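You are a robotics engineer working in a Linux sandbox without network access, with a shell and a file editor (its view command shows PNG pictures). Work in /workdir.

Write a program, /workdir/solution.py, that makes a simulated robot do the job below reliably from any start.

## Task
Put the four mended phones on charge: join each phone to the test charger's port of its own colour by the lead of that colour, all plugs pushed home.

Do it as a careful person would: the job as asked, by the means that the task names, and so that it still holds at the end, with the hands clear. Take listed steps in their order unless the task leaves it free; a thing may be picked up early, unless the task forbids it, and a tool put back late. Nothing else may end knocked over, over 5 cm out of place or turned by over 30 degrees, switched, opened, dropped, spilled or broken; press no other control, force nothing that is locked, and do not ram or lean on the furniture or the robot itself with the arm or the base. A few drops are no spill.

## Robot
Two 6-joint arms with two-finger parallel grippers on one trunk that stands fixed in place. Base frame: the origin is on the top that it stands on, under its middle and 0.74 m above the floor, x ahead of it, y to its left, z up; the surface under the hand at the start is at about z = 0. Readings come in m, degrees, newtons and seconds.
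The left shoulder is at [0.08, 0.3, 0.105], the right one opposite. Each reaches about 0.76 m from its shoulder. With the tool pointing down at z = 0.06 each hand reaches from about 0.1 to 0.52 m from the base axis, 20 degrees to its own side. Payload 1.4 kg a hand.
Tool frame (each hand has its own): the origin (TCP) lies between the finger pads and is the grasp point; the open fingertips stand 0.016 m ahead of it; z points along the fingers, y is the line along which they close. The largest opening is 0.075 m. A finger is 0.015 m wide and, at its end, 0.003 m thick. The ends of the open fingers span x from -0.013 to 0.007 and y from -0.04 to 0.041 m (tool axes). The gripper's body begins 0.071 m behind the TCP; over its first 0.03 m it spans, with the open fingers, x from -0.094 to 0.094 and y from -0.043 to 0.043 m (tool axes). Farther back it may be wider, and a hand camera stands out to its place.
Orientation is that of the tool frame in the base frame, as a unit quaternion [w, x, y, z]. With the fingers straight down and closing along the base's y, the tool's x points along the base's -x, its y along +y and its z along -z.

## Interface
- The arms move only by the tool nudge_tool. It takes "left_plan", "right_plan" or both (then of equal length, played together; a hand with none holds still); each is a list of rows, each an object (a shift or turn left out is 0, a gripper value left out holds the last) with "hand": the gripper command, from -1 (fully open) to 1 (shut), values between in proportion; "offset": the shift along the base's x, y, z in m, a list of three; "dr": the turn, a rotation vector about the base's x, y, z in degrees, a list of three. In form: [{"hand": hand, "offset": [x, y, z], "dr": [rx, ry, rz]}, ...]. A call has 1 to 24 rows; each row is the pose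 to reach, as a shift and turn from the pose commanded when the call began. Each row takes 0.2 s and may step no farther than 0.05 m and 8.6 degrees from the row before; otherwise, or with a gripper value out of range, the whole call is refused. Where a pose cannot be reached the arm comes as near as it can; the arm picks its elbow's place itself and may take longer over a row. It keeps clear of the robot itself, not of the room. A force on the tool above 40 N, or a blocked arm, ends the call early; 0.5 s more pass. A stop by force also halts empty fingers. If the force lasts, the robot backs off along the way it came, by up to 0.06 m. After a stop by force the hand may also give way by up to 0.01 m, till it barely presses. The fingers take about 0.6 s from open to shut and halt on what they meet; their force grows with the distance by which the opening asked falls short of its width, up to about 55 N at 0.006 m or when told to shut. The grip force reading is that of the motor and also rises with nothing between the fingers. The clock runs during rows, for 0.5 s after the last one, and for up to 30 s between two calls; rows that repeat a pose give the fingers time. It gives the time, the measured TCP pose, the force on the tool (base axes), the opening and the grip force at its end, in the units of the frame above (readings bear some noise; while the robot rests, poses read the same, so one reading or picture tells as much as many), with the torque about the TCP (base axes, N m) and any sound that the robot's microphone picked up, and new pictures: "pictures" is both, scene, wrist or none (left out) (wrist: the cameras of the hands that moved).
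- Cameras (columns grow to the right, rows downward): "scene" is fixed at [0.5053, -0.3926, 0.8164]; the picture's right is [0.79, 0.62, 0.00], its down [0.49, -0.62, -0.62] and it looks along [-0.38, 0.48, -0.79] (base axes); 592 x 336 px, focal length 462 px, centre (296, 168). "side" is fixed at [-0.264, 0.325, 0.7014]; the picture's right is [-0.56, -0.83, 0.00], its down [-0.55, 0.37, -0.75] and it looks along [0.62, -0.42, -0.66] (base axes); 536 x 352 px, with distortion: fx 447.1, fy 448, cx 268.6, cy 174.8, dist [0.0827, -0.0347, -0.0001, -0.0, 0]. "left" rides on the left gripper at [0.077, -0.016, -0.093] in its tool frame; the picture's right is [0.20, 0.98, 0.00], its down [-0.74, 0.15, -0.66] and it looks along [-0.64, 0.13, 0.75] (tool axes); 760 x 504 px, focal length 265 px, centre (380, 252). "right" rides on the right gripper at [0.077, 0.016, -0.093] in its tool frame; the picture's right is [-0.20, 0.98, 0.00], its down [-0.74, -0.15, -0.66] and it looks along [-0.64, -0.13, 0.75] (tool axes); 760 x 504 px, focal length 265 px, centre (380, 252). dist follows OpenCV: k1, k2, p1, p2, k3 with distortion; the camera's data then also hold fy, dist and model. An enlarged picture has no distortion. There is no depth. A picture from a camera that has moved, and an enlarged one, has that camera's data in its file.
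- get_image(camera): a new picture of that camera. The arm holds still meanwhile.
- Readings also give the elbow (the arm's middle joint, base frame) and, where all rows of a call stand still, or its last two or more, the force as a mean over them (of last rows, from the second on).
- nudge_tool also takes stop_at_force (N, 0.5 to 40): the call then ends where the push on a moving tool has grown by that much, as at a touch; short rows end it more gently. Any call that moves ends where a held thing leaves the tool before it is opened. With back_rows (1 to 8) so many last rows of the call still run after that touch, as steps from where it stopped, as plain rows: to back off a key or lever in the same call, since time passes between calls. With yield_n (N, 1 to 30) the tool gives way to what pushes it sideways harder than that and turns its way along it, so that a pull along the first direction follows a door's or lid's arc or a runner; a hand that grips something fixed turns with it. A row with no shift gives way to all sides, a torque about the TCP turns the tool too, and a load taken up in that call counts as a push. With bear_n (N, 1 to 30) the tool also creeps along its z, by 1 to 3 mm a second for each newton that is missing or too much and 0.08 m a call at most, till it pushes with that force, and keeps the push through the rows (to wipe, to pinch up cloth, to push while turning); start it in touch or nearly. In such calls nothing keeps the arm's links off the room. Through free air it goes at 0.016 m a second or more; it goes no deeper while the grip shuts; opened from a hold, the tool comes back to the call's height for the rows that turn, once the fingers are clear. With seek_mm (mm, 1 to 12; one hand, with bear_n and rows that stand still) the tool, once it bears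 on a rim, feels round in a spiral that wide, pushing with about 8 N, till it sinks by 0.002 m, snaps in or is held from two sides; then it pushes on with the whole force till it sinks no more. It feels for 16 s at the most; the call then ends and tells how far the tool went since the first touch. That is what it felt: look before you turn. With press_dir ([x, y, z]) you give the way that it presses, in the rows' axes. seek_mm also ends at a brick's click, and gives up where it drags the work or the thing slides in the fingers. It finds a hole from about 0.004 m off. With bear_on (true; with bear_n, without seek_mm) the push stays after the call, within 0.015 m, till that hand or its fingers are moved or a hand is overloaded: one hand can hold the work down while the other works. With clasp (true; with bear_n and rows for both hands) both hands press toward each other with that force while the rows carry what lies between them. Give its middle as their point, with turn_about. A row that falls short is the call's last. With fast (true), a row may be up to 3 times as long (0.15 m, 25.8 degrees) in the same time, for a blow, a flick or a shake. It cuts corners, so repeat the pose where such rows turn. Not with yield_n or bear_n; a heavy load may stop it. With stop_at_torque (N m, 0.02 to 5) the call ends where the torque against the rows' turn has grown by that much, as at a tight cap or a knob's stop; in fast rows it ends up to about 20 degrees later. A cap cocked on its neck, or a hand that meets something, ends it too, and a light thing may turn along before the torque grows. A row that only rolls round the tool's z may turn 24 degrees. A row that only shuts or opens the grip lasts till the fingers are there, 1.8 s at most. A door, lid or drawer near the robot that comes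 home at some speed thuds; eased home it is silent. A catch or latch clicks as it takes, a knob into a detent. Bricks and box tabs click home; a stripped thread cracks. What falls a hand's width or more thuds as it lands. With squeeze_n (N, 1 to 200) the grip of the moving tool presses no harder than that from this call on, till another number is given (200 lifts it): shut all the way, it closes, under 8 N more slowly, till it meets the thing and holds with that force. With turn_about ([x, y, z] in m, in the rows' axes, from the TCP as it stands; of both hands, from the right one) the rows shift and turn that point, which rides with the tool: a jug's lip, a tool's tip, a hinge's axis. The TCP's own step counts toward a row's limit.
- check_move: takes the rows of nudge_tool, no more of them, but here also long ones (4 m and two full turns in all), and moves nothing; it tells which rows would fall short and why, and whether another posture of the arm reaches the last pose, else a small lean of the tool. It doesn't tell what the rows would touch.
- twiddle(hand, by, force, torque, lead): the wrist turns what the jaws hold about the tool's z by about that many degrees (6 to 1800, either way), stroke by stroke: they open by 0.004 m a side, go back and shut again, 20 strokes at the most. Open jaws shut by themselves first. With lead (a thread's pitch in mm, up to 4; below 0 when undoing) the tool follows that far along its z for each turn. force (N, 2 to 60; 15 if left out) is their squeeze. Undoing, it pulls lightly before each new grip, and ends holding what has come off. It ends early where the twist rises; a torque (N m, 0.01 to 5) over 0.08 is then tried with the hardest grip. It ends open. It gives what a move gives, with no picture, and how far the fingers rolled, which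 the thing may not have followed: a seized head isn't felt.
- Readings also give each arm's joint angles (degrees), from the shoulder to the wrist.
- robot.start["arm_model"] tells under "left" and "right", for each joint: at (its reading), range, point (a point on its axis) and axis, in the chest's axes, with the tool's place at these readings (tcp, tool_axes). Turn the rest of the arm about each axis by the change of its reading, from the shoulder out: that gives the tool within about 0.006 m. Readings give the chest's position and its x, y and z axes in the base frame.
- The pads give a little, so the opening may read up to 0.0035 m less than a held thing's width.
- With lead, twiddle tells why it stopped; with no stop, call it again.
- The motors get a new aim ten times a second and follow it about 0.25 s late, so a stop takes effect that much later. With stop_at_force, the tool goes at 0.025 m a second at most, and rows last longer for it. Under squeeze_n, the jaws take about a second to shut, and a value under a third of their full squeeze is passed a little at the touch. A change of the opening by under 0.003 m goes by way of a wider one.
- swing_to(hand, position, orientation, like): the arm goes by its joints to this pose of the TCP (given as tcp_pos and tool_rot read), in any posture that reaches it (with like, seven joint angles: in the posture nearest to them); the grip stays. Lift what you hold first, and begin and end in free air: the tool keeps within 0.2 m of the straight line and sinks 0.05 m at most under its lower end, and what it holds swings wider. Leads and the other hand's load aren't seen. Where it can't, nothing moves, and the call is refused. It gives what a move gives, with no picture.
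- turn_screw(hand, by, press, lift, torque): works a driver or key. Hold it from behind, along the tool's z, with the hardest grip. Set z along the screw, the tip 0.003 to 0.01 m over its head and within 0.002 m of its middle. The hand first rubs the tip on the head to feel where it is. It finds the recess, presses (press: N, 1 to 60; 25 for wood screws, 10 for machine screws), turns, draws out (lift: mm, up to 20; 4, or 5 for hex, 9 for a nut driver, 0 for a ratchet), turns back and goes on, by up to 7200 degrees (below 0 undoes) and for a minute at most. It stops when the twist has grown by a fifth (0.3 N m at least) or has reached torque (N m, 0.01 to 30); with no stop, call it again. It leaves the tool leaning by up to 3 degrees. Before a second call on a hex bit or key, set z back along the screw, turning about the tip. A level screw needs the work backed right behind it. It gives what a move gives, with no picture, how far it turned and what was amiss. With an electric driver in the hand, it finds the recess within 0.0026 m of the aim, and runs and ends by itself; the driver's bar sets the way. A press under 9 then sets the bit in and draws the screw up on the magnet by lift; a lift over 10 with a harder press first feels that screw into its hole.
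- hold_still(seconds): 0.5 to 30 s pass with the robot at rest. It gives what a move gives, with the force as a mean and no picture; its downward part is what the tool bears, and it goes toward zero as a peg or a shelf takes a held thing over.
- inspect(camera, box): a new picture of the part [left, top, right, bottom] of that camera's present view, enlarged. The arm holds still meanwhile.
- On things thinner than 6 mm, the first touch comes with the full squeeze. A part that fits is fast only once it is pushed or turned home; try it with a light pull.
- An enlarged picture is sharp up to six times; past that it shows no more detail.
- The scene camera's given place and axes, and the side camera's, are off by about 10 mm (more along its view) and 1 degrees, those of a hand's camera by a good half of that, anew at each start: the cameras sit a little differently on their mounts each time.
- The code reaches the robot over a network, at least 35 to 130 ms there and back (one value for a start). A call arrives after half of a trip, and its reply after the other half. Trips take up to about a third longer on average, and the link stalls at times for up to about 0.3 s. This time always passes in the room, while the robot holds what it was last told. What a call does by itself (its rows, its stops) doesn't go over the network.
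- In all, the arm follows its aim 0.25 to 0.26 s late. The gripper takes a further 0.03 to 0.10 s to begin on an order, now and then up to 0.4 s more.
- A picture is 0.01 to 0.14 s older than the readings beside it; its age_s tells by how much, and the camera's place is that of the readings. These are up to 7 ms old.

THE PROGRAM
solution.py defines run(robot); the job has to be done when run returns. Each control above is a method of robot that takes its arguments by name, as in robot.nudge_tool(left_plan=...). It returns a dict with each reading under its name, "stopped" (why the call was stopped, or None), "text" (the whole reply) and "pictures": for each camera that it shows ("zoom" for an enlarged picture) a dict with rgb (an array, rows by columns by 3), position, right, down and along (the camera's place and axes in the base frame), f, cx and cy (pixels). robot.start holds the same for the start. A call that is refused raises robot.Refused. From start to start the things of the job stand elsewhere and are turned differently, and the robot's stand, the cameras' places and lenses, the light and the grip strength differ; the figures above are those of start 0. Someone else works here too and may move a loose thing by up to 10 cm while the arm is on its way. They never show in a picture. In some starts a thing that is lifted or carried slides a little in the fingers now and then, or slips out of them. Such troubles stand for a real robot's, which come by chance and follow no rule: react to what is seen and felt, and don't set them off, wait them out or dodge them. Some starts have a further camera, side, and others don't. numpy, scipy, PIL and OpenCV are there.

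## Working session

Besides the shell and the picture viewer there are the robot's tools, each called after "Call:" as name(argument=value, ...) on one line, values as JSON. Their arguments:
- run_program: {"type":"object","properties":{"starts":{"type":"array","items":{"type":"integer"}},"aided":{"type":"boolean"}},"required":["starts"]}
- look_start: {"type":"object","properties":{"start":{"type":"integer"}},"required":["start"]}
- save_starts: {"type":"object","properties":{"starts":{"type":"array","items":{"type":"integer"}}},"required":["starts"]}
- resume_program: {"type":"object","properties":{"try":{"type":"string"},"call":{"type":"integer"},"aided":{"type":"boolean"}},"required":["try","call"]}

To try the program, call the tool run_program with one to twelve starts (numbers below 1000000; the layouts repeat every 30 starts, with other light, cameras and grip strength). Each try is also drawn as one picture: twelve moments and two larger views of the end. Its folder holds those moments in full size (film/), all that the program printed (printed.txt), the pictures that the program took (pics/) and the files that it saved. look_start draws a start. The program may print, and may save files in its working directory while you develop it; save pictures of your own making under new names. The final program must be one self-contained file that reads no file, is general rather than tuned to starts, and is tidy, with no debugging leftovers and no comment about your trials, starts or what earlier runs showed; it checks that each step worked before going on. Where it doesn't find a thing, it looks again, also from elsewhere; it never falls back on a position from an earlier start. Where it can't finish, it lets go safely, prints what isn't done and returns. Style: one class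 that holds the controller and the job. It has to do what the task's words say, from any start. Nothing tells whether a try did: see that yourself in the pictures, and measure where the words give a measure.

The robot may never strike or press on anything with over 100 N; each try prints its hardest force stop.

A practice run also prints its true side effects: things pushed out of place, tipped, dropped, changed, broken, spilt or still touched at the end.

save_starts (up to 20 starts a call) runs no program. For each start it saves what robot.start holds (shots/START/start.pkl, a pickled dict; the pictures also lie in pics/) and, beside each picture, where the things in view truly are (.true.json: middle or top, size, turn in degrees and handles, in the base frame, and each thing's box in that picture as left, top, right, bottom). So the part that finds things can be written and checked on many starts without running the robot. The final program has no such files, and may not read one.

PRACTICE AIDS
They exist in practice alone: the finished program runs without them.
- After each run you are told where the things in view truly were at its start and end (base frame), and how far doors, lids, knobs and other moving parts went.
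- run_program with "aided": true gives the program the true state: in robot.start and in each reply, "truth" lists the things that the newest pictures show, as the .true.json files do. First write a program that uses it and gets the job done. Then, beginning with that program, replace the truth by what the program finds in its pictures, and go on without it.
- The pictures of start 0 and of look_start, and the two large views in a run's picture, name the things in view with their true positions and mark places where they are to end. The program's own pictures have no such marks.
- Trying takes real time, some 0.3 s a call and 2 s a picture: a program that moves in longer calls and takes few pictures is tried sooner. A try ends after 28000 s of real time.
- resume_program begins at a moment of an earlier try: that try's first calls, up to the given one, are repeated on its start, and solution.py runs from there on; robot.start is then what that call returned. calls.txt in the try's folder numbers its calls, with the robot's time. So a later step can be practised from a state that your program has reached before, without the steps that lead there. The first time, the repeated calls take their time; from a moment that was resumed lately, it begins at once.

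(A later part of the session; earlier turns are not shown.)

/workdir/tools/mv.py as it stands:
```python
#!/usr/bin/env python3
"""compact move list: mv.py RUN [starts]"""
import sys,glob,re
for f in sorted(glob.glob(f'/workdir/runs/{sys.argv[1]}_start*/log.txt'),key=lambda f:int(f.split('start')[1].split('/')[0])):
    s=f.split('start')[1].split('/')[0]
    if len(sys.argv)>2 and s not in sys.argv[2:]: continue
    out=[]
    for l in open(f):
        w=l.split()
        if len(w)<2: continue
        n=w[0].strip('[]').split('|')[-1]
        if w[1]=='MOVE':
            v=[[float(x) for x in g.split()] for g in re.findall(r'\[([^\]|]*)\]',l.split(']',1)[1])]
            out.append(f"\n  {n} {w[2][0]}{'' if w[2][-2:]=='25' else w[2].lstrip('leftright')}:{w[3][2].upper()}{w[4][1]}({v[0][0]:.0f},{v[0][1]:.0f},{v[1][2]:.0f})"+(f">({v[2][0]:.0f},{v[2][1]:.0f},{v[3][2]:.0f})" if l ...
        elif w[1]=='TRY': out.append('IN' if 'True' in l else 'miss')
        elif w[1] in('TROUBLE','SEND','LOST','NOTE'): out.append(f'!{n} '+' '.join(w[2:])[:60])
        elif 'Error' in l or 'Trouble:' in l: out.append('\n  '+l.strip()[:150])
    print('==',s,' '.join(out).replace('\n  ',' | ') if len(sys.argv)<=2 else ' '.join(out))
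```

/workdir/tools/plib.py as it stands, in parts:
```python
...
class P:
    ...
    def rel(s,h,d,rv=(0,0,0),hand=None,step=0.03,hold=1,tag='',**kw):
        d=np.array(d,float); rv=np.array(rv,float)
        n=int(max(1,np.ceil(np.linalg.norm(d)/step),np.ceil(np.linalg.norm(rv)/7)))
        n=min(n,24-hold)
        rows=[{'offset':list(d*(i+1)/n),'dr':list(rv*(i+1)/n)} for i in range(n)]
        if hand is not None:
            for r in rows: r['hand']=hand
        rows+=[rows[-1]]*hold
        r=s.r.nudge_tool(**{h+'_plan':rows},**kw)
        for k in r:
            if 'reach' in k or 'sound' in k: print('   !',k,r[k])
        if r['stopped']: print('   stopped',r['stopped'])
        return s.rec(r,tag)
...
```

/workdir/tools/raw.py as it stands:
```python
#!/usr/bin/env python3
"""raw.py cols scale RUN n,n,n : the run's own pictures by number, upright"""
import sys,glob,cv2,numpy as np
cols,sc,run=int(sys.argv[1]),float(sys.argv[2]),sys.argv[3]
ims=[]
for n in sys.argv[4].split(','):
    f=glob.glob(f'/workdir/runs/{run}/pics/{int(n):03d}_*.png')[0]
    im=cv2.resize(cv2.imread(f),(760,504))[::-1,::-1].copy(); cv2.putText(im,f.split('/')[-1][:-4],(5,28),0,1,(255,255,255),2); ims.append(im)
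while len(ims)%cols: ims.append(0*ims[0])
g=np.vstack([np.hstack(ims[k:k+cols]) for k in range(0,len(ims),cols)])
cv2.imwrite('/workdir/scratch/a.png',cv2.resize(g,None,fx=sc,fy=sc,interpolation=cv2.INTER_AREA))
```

View /workdir/scratch/a.png

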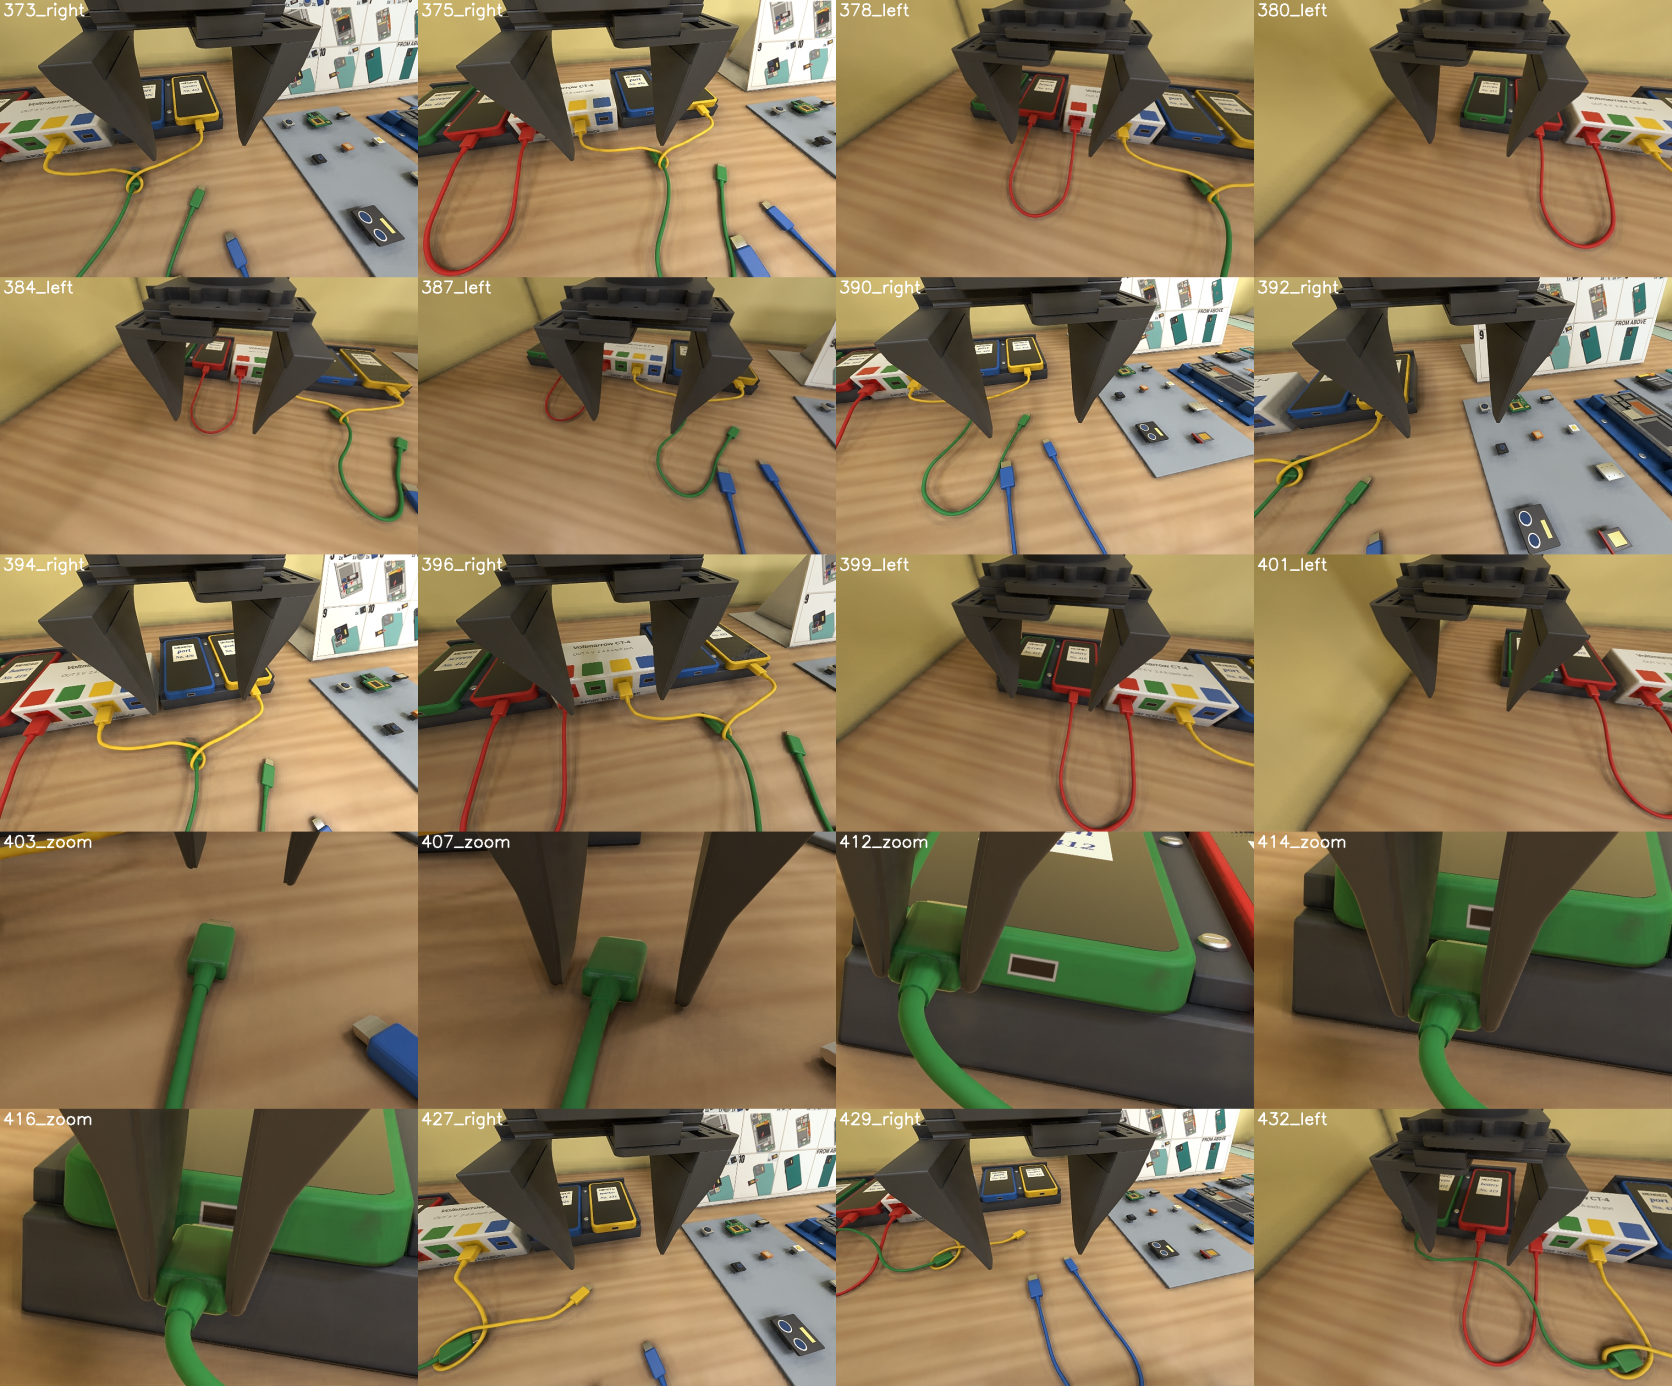

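```bash
cd /workdir && python3 tools/raw.py 4 0.55 041_start190 44,46,54,71,74,76,79,95,98,114,116,131,134,149,151,166,168,183,186,189,200,217,228,258
```

```text
(no output)
```

View /workdir/scratch/a.png

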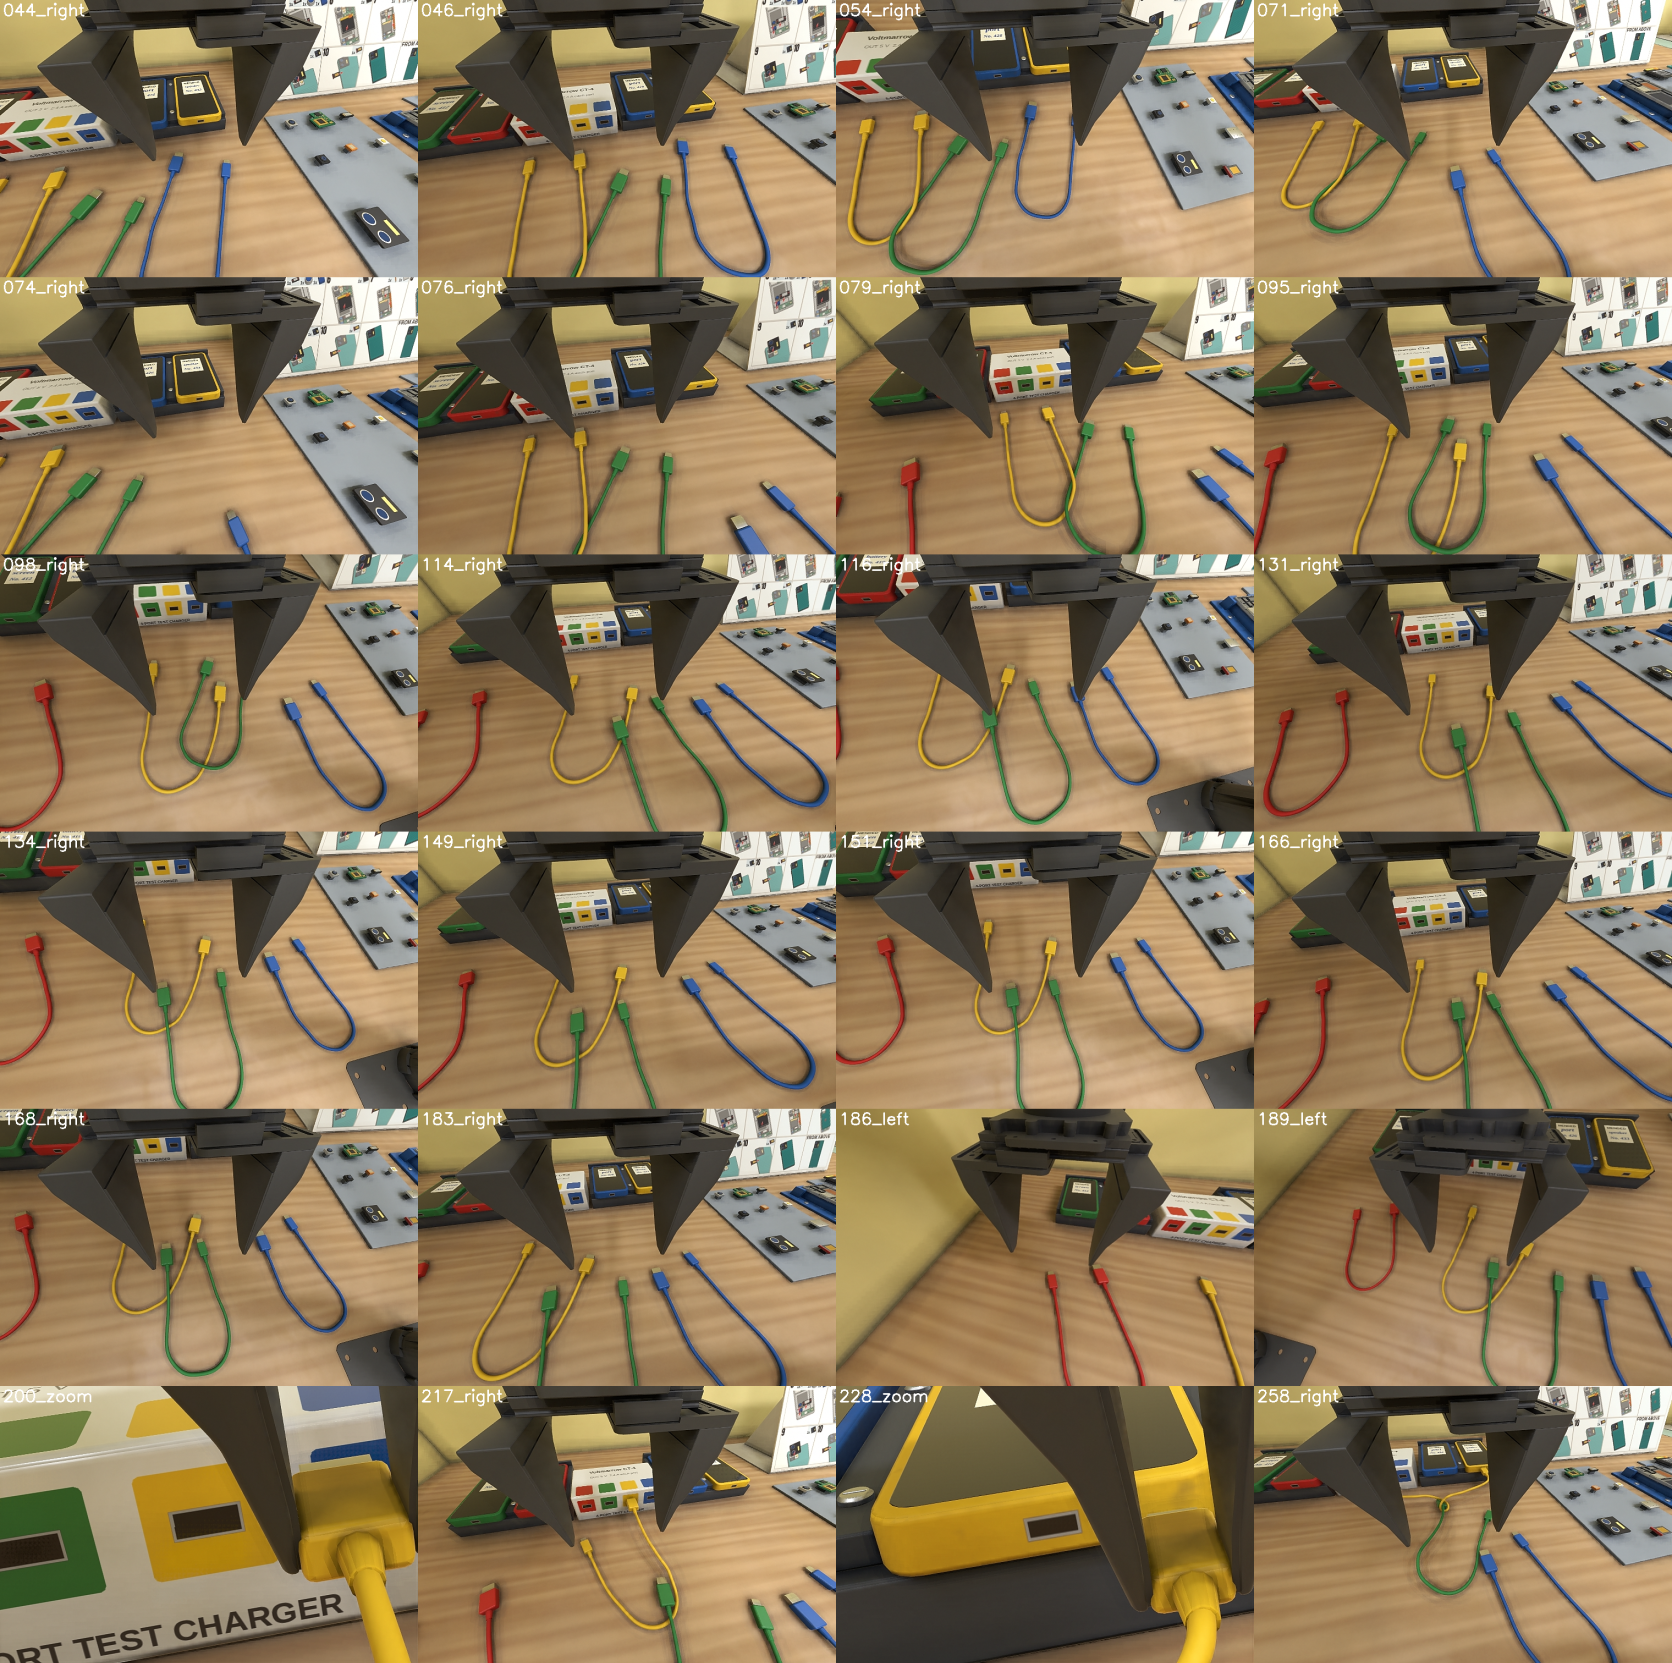

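```bash
cd /workdir && sed -n 1,135p src/e_plan.py; cat mk.sh scratch/e12.py; cat src/z_dev.py; cat tools/dev.py; ls tools; ./mk.sh scratch/e12.py
```

```text
    # ------------------------------------------------------------ choosing the next move

    def seat(self, name):
        """Pose of a plug that is pushed home."""
        return self.ports[name] @ frame([-BODY[name[1]][0] / 2, 0, 0])

    def takers(self, plug, tilt):
        """The hands that can grip a plug at this pose with their fingers leaning so."""
        key = tilt, plug.round(3).tobytes()
        if key not in self.reach:
            grip = plug @ grip_pose("wide", tilt)
            clear = tilt == TILT or self.depth(plug) > 0.045 - tilt / 1000
            self.reach[key] = [hand for hand in HANDS
                               if clear and self.can_reach(hand, grip, raised(grip, TRAVEL_HEIGHT))]
        barred = [hand for hand, place in self.barred if gap(plug, place)[0] < 0.02]
        return [hand for hand in self.reach[key] if hand not in barred]

    def grip_for(self, name, plug, place=None):
        """The hand and the tilt to take a plug from this pose to a place, or else into its port; or None."""
        tilts = [TILT] if place is None else [TILT, TILT / 2, 0]
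        place = frame([0.015, 0, 0]) @ self.seat(name) if place is None else place
        y = (plug[1, 3] + 2 * place[1, 3]) / 3
        grips = sorted(product(HANDS, tilts), key=lambda grip: -self.arms[grip[0]]["side"] * y - 0.008 * grip[1])
        return next(((hand, tilt) for hand, tilt in grips
                     if hand in self.takers(plug, tilt) and hand in self.takers(place, tilt)), None)

    def side_of(self, name):
        """Whether a plug lay to the left (1) or right (-1) of its partner at first; its cable is untwisted so."""
        wide, narrow = (self.plugs.get((name[0], kind)) for kind in KINDS)
        if name[0] not in self.sides and wide is not None and narrow is not None:
            self.sides[name[0]] = np.sign(apply(inv(wide), narrow[:3, 3])[1])
        return self.sides.get(name[0], 0) * (1 if name[1] == "narrow" else -1)

    def depth(self, plug):
        """How far a plug lies from the row of ports."""
        return -apply(inv(self.row), plug[:3, 3])[0]

    def span(self, colour):
        """Plan view of a lead once it is plugged in."""
        if colour not in self.spans:
            self.spans[colour] = lead_shape(*(self.seat((colour, kind)) for kind in KINDS))
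        return self.spans[colour]

    def is_opposite(self, colour, other):
        """Whether a lead's narrow plug lay on the side that faces away from the phone of the given other colour."""
        across = self.ports[other, "narrow"][1, 3] - self.ports[colour, "wide"][1, 3]
        return self.side_of((colour, "narrow")) * across < 0

    def is_crossed(self, colour):
        """Whether a lead's narrow plug has to be carried over its own cable, which then sweeps the table."""
        return self.is_opposite(colour, colour)

    def overlaps(self, upper, lower):
        """The places where one lead lies on another."""
        return [place for *pair, place in self.crossings if pair == [upper, lower]]

    def headroom(self, colour, name, plug):
        """How far a lead, once plugged in, stays from a plug at this pose, and from where its partner tows it."""
        poses = [plug]
        if name[1] == "narrow" and partner_of(name) not in self.done:
            poses.append(towed(plug, self.seat(partner_of(name)), self.side_of(name)))
        return min(outside(pose, self.span(colour)) for pose in poses) + 1.0 * (self.depth(plug) > SIDING - 0.02)

    def seated(self):
        return [colour for colour in COLOURS if all((colour, kind) in self.done for kind in KINDS)]

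    def loose(self):
        return [colour for colour in COLOURS if self.ends(colour)]

    def ends(self, colour):
        """The loose plugs of a lead, as far as they are found: {name: pose}."""
        return {name: self.plugs[name] for name in product([colour], KINDS) if name in self.plugs}

    def shape(self, colour, ends=None):
        """Plan view of a loose lead, from its wide plug to its narrow one, as it lies or with its plugs elsewhere."""
        ends = ends or self.ends(colour)
        name = next(iter(ends))
        beside = ends[name] @ frame([0, -SPREAD * (self.side_of(name) or 1), 0])
        return lead_shape(*(self.seat(key) if key in self.done else ends.get(key, beside)
                            for key in product([colour], KINDS)))

    def way_to(self, name, place):
        """How much of a lead lies between one of its plugs and a place on it, from 0 to 1."""
        shape = self.shape(name[0])
        share = np.linalg.norm(shape - place, axis=1).argmin() / (len(shape) - 1)
        return share if name[1] == "wide" else 1 - share

    def crowds(self, colour, name):
        """Whether a lead lies where the fingers have to come down for a plug, other than right beneath it."""
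        plug = self.plugs[name]
        beneath = any(room_round(plug, place) < 0.015 for place in self.overlaps(name[0], colour))
        close = room_round(plug, self.cables[colour]) < BODY[name[1]][1] / 2 + 0.008
        return colour != name[0] and close and not beneath

    def overtakes(self, ends):
        """Whether a lead's wide plug would pass the narrow one on its way to its port, which ties a loop."""
        wide, narrow = product([next(iter(ends))[0]], KINDS)
        return len(ends) == 2 and self.side_of(narrow) * (self.ports[wide][1, 3] - ends[narrow][1, 3]) > 0.04

    def blocks(self, other, colour):
        """Whether another lead has to be laid aside before a lead is plugged in."""
        return bool(any(self.headroom(colour, *end) < 0.032 for end in self.ends(other).items())
                    or self.overlaps(other, colour) or self.crowds(other, next(iter(self.ends(colour)))))

    def lane(self, colour):
        """Plan view of a lead that is pushed straight back on to the siding."""
        back = SIDING - np.mean([self.depth(plug) for plug in self.ends(colour).values()])
        return self.shape(colour) - [max(back, 0.0), 0]

    def bother(self, colour):
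        """How hard it is to lay a lead aside."""
        others, lane = [other for other in self.loose() if other != colour], self.lane(colour)
        wide, narrow = (level([*end, 0.004], 0) for end in lane[[0, -1]])
        return (1.0 + 1.5 * any(self.overlaps(other, colour) for other in others)
                + 1.5 * any(cdist(lane, self.shape(other)).min() < 0.01 for other in others)
                + 1.0 * (not self.takers(wide, TILT)) + 1.2 * (not self.takers(wide, 0) or not self.takers(narrow, 0)))

    def lead_order(self):
        """The order of the loose leads that needs the fewest and the easiest moves out of the way."""
        colours = self.loose()
        bother = {colour: self.bother(colour) for colour in colours}
        blocking = [pair for pair in permutations(colours, 2) if self.blocks(*pair)]

        def cost(order):
            total = 2.0 * (self.goal in order[1:])
            for k, colour in enumerate(order):
                total += bother[colour] * any((colour, other) in blocking for other in order[:k])
                total += 5.0 * self.is_crossed(colour) * sum(not self.is_opposite(colour, other) for other in order[:k])
                total += k * (20.0 * ((colour, "wide") in self.done) - 0.3 * self.setbacks[colour, "wide"])
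            return total

        return min(permutations(colours), key=cost)

    def berths(self, colour):
#!/bin/bash
cd /workdir; cat src/[a-y]_*.py src/z_dev.py "$@" > solution.py; python3 -m py_compile solution.py; date
def experiment(job):
    if RESUME: job.survey=lambda: None
    else:
        survey=job.survey
        def s(): survey(); del job.survey; job.mark('survey')
        job.survey=s
    job.run(); job.__dict__.pop('survey',None); job.mark('end')


import pickle, time, traceback, copy, os
np.set_printoptions(precision=2, suppress=True, linewidth=170)
LOG=open('log.txt','w'); print(os.getcwd(),file=LOG)
class Link:
    def __init__(self, robot): self._r=robot; self.n=0; self.start=robot.start; self.Refused=robot.Refused; self.truth={}
    def __getattr__(self, name):
        f=getattr(self._r,name)
        def g(**k):
            self.n+=1
            r=f(**k)
            for l in r.get('text','').split('\n'):
                if 'heard' in l: print(f"[{r.get('clock',0):.0f}|{self.n}] HEARD",l,file=LOG,flush=True)
            if r.get('truth'):
                t=r['truth']; t=t['things'] if isinstance(t,dict) else t
                self.truth={x['name']:x for x in t}
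            return r
        return g
class Dev(PhoneCharging):
    def __init__(self, robot, resume=None):
        robot=Link(robot); self.pics=[]; self.marks={}
        if resume:
            n,st=pickle.load(open(f'/workdir/runs/{resume[0]}/dev.pkl','rb'))['marks'][resume[1]]
            self.__dict__.update(st); self.robot=robot; robot.n=n
        else: super().__init__(robot)
    def note(self, *w): print(f"[{self.reading['clock']:.0f}|{self.robot.n}]", *w, file=LOG, flush=True)
    def look(self, *a, **k):
        pic = super().look(*a, **k)
        d={k: v for k, v in pic.items() if k!='rgb'}; d.update(mount=self.arms[pic['hand']]['mount'].copy(), clock=self.reading['clock'], n=self.robot.n, truth=self.robot.truth, width=self.reading[pic['hand']+'_grip_width'], held=copy.deepcopy(self.held))
        self.pics.append(d)
        return pic
    def state(self):
        st={k: v for k, v in self.__dict__.items() if k not in ('robot', 'pics', 'marks', 'survey')}
        st['reading']={k:v for k,v in st['reading'].items() if k!='pictures'}
        return copy.deepcopy(st)
    def mark(self, name):
        self.marks[name]=(self.robot.n,self.state()); self.note('MARK',name,self.robot.n)
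    def note_checkpoint(self):
        self.mark(f'm{len(self.marks)}'); self.dump()
    def dump(self):
        pickle.dump(dict(pics=self.pics, state=self.state(), marks=self.marks), open('dev.pkl', 'wb'))
def fmt(T): return f"{T[:3,3]*1e3} {np.degrees(rotvec(T[:3,:3]))}"
RESUME=None
def run(robot):
    job = Dev(robot, RESUME)
    try: experiment(job)
    except Exception as e: traceback.print_exc(file=LOG); LOG.flush(); print('EXC',repr(e)[:80])
    job.dump()
def tr(job,colour,cam='scene',box=None):
    if cam: job.robot.inspect(camera=cam,box=box) if box else job.robot.get_image(camera=cam)
    out=[]
    for k in (f'narrow {colour} plug',f'wide {colour} plug'):
        t=job.robot.truth.get(k); out.append(t and f"{(np.array(t['centre'])*1e3).astype(int)} yaw {t.get('yaw',0)+90:.0f} tilt {t.get('tilt')} z {t.get('foot_top_z')}")
    job.note('   TRUE',*out)
import sys,pickle,time,json,glob; sys.path.insert(0,'/workdir/tools')
from sheet import *
exec(''.join(open(_f).read() for _f in sorted(glob.glob('/workdir/src/[a-y]_*.py'))))
np.set_printoptions(precision=2,suppress=True,linewidth=170)
def fmt(T): return f"{T[:3,3]*1e3} {np.degrees(rotvec(T[:3,:3]))}"
def load(run):
    d='/workdir/runs/'+(run if 'start' in run else run.replace('_','_start'))
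    D=pickle.load(open(d+'/dev.pkl','rb'))
    files=[f for f in sorted(glob.glob(d+'/pics/*.png'),key=lambda f:int(f.split('/')[-1].split('_')[0])) if not f.split('/')[-1].startswith('000') and 'scene' not in f and 'side' not in f]
    files=files[len(files)-len(D['pics']):]
    for p,f in zip(D['pics'],files): p['file']=f
    D['dir']=d
    return D
def get(D,n):
    p=dict([p for p in D['pics'] if p['n']==n][0]); p['rgb']=cv2.imread(p['file'])[...,::-1].copy(); return p
def bgr(p,gain=1.0): return np.clip(p['rgb'][...,::-1]*gain,0,255).astype(np.uint8).copy()
def poly(img,pts,col=(255,255,255),closed=True): cv2.polylines(img,[(np.asarray(pts)*16).astype(np.int32)],closed,col,1,cv2.LINE_AA,4)
def dots(img,pts,col=(0,255,255)):
    for u in pts: cv2.circle(img,tuple((u*16).astype(int)),16,col,-1,cv2.LINE_AA,4)
def crop(img,u,h=120):
    u=np.asarray(u).astype(int); P=cv2.copyMakeBorder(img,h,h,h,h,0); return P[u[1]:u[1]+2*h,u[0]:u[0]+2*h]
def save(ims,cols=4,scale=1.0,name='a'): cv2.imwrite(f'/workdir/scratch/{name}.png',sheet(ims,cols,scale))
ck.sh
dev.py
ed.py
ins.py
mv.py
ov.py
plib.py
plot.py
raw.py
sheet.py
show.py
sm.py
sn.py
v0.py
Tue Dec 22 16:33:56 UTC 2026
```

Call:
run_program(starts=[190,185])

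```text
start 190: the program ran to its end; ended at 1360 s after 697 calls; force stops 0; side effects: none; picture: runs/042_start190/film.png
truly, at the start (base frame, m): green lead middle [0.257, -0.038, 0.004]; wide green plug middle [0.342, -0.051, 0.004], turned -124.0 degrees; narrow green plug middle [0.324, -0.108, 0.004], turned -116.0 degrees; red lead middle [0.23, 0.187, 0.002]; wide red plug middle [0.324, 0.182, 0.004], turned -70.0 degrees; narrow red plug middle [0.299, 0.249, 0.004], turned -70.0 degrees; blue lead middle [0.285, -0.163, 0.002]; wide blue plug middle [0.379, -0.159, 0.004], turned -110.0 degrees; narrow blue plug middle [0.355, -0.226, 0.004], turned -110.0 degrees; yellow lead middle [0.301, 0.03, 0.004]; wide yellow plug middle [0.386, 0.0, 0.005], turned -87.0 degrees; narrow yellow plug middle [0.389, 0.07, 0.004], turned -86.0 degrees; large camera middle [0.415, -0.359, 0.016], turned -86.0 degrees; small camera middle [0.339, -0.359, 0.016], turned -90.0 degrees; green phone middle [0.509, 0.225, 0.031], turned -90.0 degrees; logic board middle [0.415, -0.415, 0.015], turned -86.0 degrees
truly, at the end (base frame, m): green lead middle [0.314, -0.028, 0.018]; wide green plug middle [0.423, 0.028, 0.031], turned -90.0 degrees; narrow green plug middle [0.318, -0.154, 0.012], turned 66.0 degrees; red lead middle [0.338, 0.102, 0.017]; wide red plug middle [0.423, 0.064, 0.031], turned -90.0 degrees; narrow red plug middle [0.423, 0.137, 0.031], turned -90.0 degrees; blue lead middle [0.169, -0.202, 0.002]; wide blue plug middle [0.241, -0.156, 0.004], turned -86.0 degrees; narrow blue plug middle [0.267, -0.216, 0.004], turned -79.0 degrees; yellow lead middle [0.324, -0.04, 0.013]; wide yellow plug middle [0.423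, -0.008, 0.031], turned -90.0 degrees; narrow yellow plug middle [0.316, -0.136, 0.005], turned -140.0 degrees; large camera middle [0.415, -0.359, 0.016], turned -86.0 degrees; small camera middle [0.339, -0.359, 0.016], turned -90.0 degrees; selfie camera middle [0.349, -0.415, 0.015], turned -85.0 degrees; logic board middle [0.415, -0.415, 0.015], turned -86.0 degrees
Stopped: too many attempts have failed.
Not plugged in: narrow green, wide blue, narrow blue.

start 185: the program ran to its end; ended at 740 s after 372 calls; force stops 0; side effects: none; picture: runs/042_start185/film.png
truly, at the start (base frame, m): green lead middle [0.319, -0.069, 0.002]; wide green plug middle [0.393, -0.011, 0.004], turned -74.0 degrees; narrow green plug middle [0.413, -0.08, 0.004], turned -74.0 degrees; red lead middle [0.328, 0.189, 0.002]; wide red plug middle [0.411, 0.144, 0.004], turned -95.0 degrees; narrow red plug middle [0.418, 0.216, 0.004], turned -95.0 degrees; blue lead middle [0.285, -0.284, 0.002]; wide blue plug middle [0.335, -0.207, 0.004], turned -52.0 degrees; narrow blue plug middle [0.379, -0.264, 0.004], turned -52.0 degrees; yellow lead middle [0.26, 0.059, 0.002]; wide yellow plug middle [0.353, 0.074, 0.004], turned -59.0 degrees; narrow yellow plug middle [0.316, 0.135, 0.004], turned -59.0 degrees; large camera middle [0.415, -0.359, 0.016], turned -86.0 degrees; small camera middle [0.339, -0.359, 0.016], turned -90.0 degrees; green phone middle [0.509, 0.225, 0.031], turned -90.0 degrees; logic board middle [0.415, -0.415, 0.015], turned -86.0 degrees
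truly, at the end (base frame, m): green lead middle [0.36, 0.128, 0.024]; wide green plug middle [0.423, 0.028, 0.031], turned -90.0 degrees; narrow green plug middle [0.423, 0.225, 0.031], turned -90.0 degrees; red lead middle [0.337, 0.099, 0.022]; wide red plug middle [0.423, 0.064, 0.031], turned -90.0 degrees; narrow red plug middle [0.423, 0.137, 0.031], turned -90.0 degrees; blue lead middle [0.338, -0.074, 0.016]; wide blue plug middle [0.423, -0.044, 0.031], turned -90.0 degrees; narrow blue plug middle [0.423, -0.117, 0.031], turned -90.0 degrees; yellow lead middle [0.367, -0.12, 0.023]; wide yellow plug middle [0.423, -0.008, 0.031], turned -90.0 degrees; narrow yellow plug middle [0.423, -0.205, 0.031], turned -90.0 degrees; small camera middle [0.339, -0.359, 0.016], turned -90.0 degrees; large camera middle [0.415, -0.359, 0.016], turned -86.0 degrees; selfie camera middle [0.349, -0.415, 0.015], turned -85.0 degrees; logic board middle [0.415, -0.415, 0.015], turned -86.0 degrees
All four phones are on charge.
```

```bash
cd /workdir; python3 tools/mv.py 042 190 185; grep -n "MARK" runs/042_start190/log.txt | head -16; cat tools/plib.py tools/plot.py; python3 - <<'E'
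import glob
E
awk '$2>640' runs/041_start185/calls.txt | tr '\n' ';' | sed 's/nudge_tool/n/g; s/ s / /g'; grep -c . runs/041_start185/printed.txt
```

```text
== 185 
  41 l:Yw(342,82,36)>(233,33,1) 
  57 l:Yn(256,120,-0)>(231,105,1) 
  74 l:Rw(403,152,0)>(216,-111,1) 
  93 l:Gw(385,-2,18) IN 
  118 l:Gn(395,-56,-9) IN 
  146 r:Bw(333,-195,36) IN 
  167 r:Bn(356,-182,-45) IN 
  190 r12:Rw(212,-117,0)>(237,-147,1) 
  205 r:Rn(204,21,54)>(236,-93,1) 
  221 r:Yw(213,-10,-18) IN 
  245 r:Yn(257,119,81) IN 
  269 r:Rn(227,-94,0)>(233,33,1) 
  282 r:Rw(214,-102,-27)>(234,-39,1) 
  295 r:Rn(232,31,9)>(213,51,1) 
  308 l:Rw(221,-37,0) IN 
  333 l:Rn(309,133,27) IN
== 190 
  45 r12:Bw(364,-158,-18)>(230,-153,0) 
  65 r:Yw(370,-4,0)>(268,-48,0) 
  80 r:Gw(316,-44,-27)>(209,-27,0) 
  95 r:Gw(217,-28,9)>(209,9,0) 
  110 r:Gn(218,-72,0)>(209,-45,0) 
  125 r:Gw(202,9,0)>(229,-9,0) 
  140 r:Gn(229,-62,9)>(230,-99,0) 
  159 r:Yw(272,-60,-18) IN 
  184 r:Yn(364,72,18) IN 
  242 l:Rw(314,178,18) IN 
  294 l:Rn(305,231,72) IN 
  345 l:Gn(316,-178,-27) miss miss miss miss miss !415 the plug does not go in 
  429 l:Gw(311,-53,-18) !432 another lead is between the fingers 
  444 lT:Gw(311,-53,-18)>(224,-40,-18) 
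  464 l:Gw(226,-47,-27) IN 
  503 l:Gn(302,-148,-81) !505 the plug is not where it was 
  524 l:Gn(302,-148,-81) !526 the plug is not where it was 
  545 lT:Gn(302,-148,-81)>(305,-122,-81) 
  578 l:Gn(306,-155,-63) !581 the plug is not where it was 
  607 l:Gn(305,-155,-63) !610 the plug is not where it was 
  636 rT:Gn(306,-155,-54)>(309,-129,-50) !641 another lead is between the fingers 
  667 l:Gn(305,-155,-63) !670 the plug is not where it was
10:[42|35] MARK survey 35
52:[94|57] MARK m1 57
89:[128|76] MARK m2 76
118:[157|91] MARK m3 91
144:[186|106] MARK m4 106
173:[214|121] MARK m5 121
201:[242|136] MARK m6 136
231:[273|152] MARK m7 152
280:[338|182] MARK m8 182
314:[392|207] MARK m9 207
398:[496|262] MARK m10 262
462:[598|315] MARK m11 315
581:[827|420] MARK m12 420
604:[852|432] MARK m13 432
631:[896|453] MARK m14 453
678:[959|485] MARK m15 485
import numpy as np, pickle, cv2
from scipy.spatial.transform import Rotation as Rot
np.set_printoptions(precision=4,suppress=True,linewidth=160)
def q2R(q): return Rot.from_quat([q[1],q[2],q[3],q[0]])
DOWN=Rot.from_matrix(np.diag([-1.,1,-1]))
def ori(yaw=0,tilt=0): return Rot.from_euler('z',yaw,degrees=True)*Rot.from_euler('y',-tilt,degrees=True)*DOWN
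class P:
    def __init__(s,robot):
        s.r=robot; s.last=robot.start; s.log=[]
    def pose(s,h): return np.array(s.last[h+'_tcp_pos']),q2R(s.last[h+'_tool_rot'])
    def rec(s,r,tag=''):
        if 'left_tcp_pos' in r: s.last=r
        r=dict(r); r['tag']=tag; r['state']={k:v for k,v in s.last.items() if k.startswith(('left_','right_'))}
        s.log.append(r); return r
    def rel(s,h,d,rv=(0,0,0),hand=None,step=0.03,hold=1,tag='',**kw):
        d=np.array(d,float); rv=np.array(rv,float)
        n=int(max(1,np.ceil(np.linalg.norm(d)/step),np.ceil(np.linalg.norm(rv)/7)))
        n=min(n,24-hold)
        rows=[{'offset':list(d*(i+1)/n),'dr':list(rv*(i+1)/n)} for i in range(n)]
        if hand is not None:
            for r in rows: r['hand']=hand
        rows+=[rows[-1]]*hold
        r=s.r.nudge_tool(**{h+'_plan':rows},**kw)
        for k in r:
            if 'reach' in k or 'sound' in k: print('   !',k,r[k])
        if r['stopped']: print('   stopped',r['stopped'])
        return s.rec(r,tag)
    def go(s,h,p,R=DOWN,it=1,**kw):
        for i in range(it):
            p0,R0=s.pose(h)
            r=s.rel(h,np.array(p)-p0,(R*R0.inv()).as_rotvec(degrees=True),**kw)
        p1,R1=s.pose(h)
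        print(h,'go',np.array(p),'err mm',((p1-p)*1e3).round(1),(R1*R.inv()).as_rotvec(degrees=True).round(2),r[h+'_ft_force'],r['clock'])
        return r
    def img(s,c,tag=''): return s.rec(s.r.get_image(camera=c),tag)
    def zoom(s,c,u,v,k=6,tag=''):
        w,h=760/k,504/k
        u=min(max(u,w/2),760-w/2); v=min(max(v,h/2),504-h/2)
        return s.rec(s.r.inspect(camera=c,box=[int(round(u-w/2)),int(round(v-h/2)),int(round(u+w/2)),int(round(v+h/2))]),tag)
    def cam(s,h):
        p,R=s.pose(h); sg=1 if h=='left' else -1
        C=np.array([[.2*sg,.98,0],[-.74,.15*sg,-.66],[-.64,.13*sg,.75]]).T
        return p+R.apply([.077,-.016*sg,-.093]),R.as_matrix()@C
    def proj(s,h,X):
        c,M=s.cam(h); x=M.T@(np.array(X)-c); return 380+265.2*x[0]/x[2],252+265.2*x[1]/x[2]
    def save(s): pickle.dump(s.log,open('log.pkl','wb'))
class Kin:
    IDX=[0,1,3,4,5,6]
    def __init__(s,start,h):
        m=start['arm_model'][h]; I=s.IDX
        s.q0=np.radians(np.array(m['at'])[I]); s.pt=np.array(m['point'])[I]+np.array(start['chest position'])
        ax=np.array(m['axis'])[I]; s.ax=ax/np.linalg.norm(ax,axis=1)[:,None]
        s.tcp=np.array(m['tcp'])+np.array(start['chest position']); s.R0=Rot.from_matrix(np.array(m['tool_axes']).T).as_matrix()
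        s.rng=np.radians(np.array(m['range'])[I])
    def fk(s,q,jac=False):
        R=np.eye(3); t=np.zeros(3); A=[];Pp=[]
        for i in range(6):
            A.append(R@s.ax[i]); Pp.append(R@s.pt[i]+t)
            Ri=cv2.Rodrigues(s.ax[i]*(q[i]-s.q0[i]))[0]
            t=t+R@(s.pt[i]-Ri@s.pt[i]); R=R@Ri
        p=R@s.tcp+t; Rt=R@s.R0
        if not jac: return p,Rt
        A=np.array(A); J=np.vstack([np.cross(A,p-np.array(Pp)).T,A.T])
        return p,Rt,J
    def ik(s,p,R,q):
        q=np.array(q,float)
        for i in range(50):
            p1,R1,J=s.fk(q,True)
            e=np.r_[p-p1,cv2.Rodrigues(R@R1.T)[0].ravel()]
            if np.abs(e).max()<1e-7: break
            d=np.linalg.solve(J.T@J+1e-6*np.eye(6),J.T@e); q+=d*min(1,0.3/np.abs(d).max())
        return q
import numpy as np,cv2
def scatter(series,xr,yr,title='',size=(420,320),line=False):
    W,H=size; im=np.full((H,W,3),255,np.uint8); cols=[(200,0,0),(0,0,220),(0,150,0),(150,0,150),(0,140,200),(0,0,0)]
    def px(x,y): return int((x-xr[0])/(xr[1]-xr[0])*(W-40)+35),int(H-20-(y-yr[0])/(yr[1]-yr[0])*(H-40))
    for x in np.linspace(*xr,7): cv2.line(im,px(x,yr[0]),px(x,yr[1]),(220,)*3); cv2.putText(im,f'{x:.3g}',(px(x,0)[0]-10,H-5),0,.35,(0,0,0))
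    for y in np.linspace(*yr,7): cv2.line(im,px(xr[0],y),px(xr[1],y),(220,)*3); cv2.putText(im,f'{y:.3g}',(0,px(0,y)[1]+4),0,.35,(0,0,0))
    for k,(X,Y) in enumerate(series):
        P=[px(x,y) for x,y in zip(X,Y)]
        for p in P: cv2.circle(im,p,2,cols[k%6],-1)
        if line and P: cv2.polylines(im,[np.array(P)],False,cols[k%6])
    cv2.putText(im,title,(40,14),0,.5,(0,0,0)); return im
324 640.4 n;325 644.6 n;326 646.8 n;327 648.2 n;328 650.9 n;329 653.5 n;330 653.6 get_image;331 657.7 n;332 657.8 inspect;333 660.2 n;334 662.2 n;335 662.3 inspect;336 664.0 n;337 666.2 n;338 670.5 n;339 672.3 n;340 674.1 n;341 676.6 n;342 679.2 n;343 679.3 get_image;344 683.3 n;345 687.8 n;346 687.8 inspect;347 690.0 n;348 692.2 n;349 692.3 inspect;350 694.0 n;351 696.1 n;352 700.4 n;353 700.4 inspect;354 705.4 n;355 705.5 inspect;356 707.8 n;357 707.9 inspect;358 711.3 n;359 714.7 n;360 717.9 n;361 721.1 n;362 722.5 n;363 723.7 n;364 725.9 n;365 728.9 n;366 729.1 get_image;367 732.4 n;368 732.5 inspect;369 734.7 n;370 737.5 n;371 737.7 get_image;372 741.7 n;373 746.3 n;374 748.5 n;375 750.9 n;376 751.2 inspect;377 752.7 n;378 756.3 n;379 762.7 n;380 765.3 n;381 768.3 n;382 768.4 get_image;383 772.6 n;384 776.5 n;385 776.5 inspect;386 778.7 n;387 781.0 n;388 781.0 inspect;389 782.7 n;390 784.9 n;391 789.9 n;392 790.0 inspect;393 794.9 n;394 795.0 inspect;395 796.9 n;396 797.0 inspect;397 800.4 n;398 804.0 n;399 807.4 n;400 810.6 n;401 812.0 n;402 813.4 n;403 815.6 n;404 817.8 n;405 817.9 inspect;406 820.2 n;407 820.2 inspect;408 822.6 n;409 822.6 inspect;410 824.7 n;411 824.8 inspect;412 828.5 n;413 832.4 n;414 832.4 inspect;415 834.5 n;416 834.6 inspect;417 836.9 n;418 837.0 inspect;419 839.3 n;420 839.4 inspect;421 842.1 n;1
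```

```bash
cd /workdir && cat > tools/seq.py <<'E'
#!/usr/bin/env python3
"""seq.py RUN_startS: the wide pictures that follow each zoom group (state after each move)"""
import sys,glob,os
fs=sorted(glob.glob(f'/workdir/runs/{sys.argv[1]}/pics/*.png'))
out=[];z=0
for f in fs:
    n,k=os.path.basename(f)[:-4].split('_')
    if n=='000': continue
    if k=='zoom': z+=1
    elif z: out.append(f'{int(n)}({z})'); z=0
print(' '.join(out))
E
python3 tools/seq.py 041_start206; python3 tools/seq.py 041_start185; python3 tools/raw.py 5 0.45 041_start206 $(python3 tools/seq.py 041_start206 | sed 's/([0-9]*)//g' | tr ' ' ',')
```

```text
45(21) 71(2) 92(2) 116(2) 136(2) 157(2) 181(4) 201(4) 226(4) 243(2) 263(2) 281(2) 297(2) 318(3) 351(5) 377(5) 404(5) 427(5) 454(5) 460(1) 470(1) 504(7) 526(5) 541(2)
44(21) 68(2) 87(2) 111(2) 130(2) 161(5) 188(5) 231(7) 255(5) 273(4) 290(3) 305(1) 331(5) 363(6) 377(2) 391(2) 415(5) 420(1) 432(1)
```

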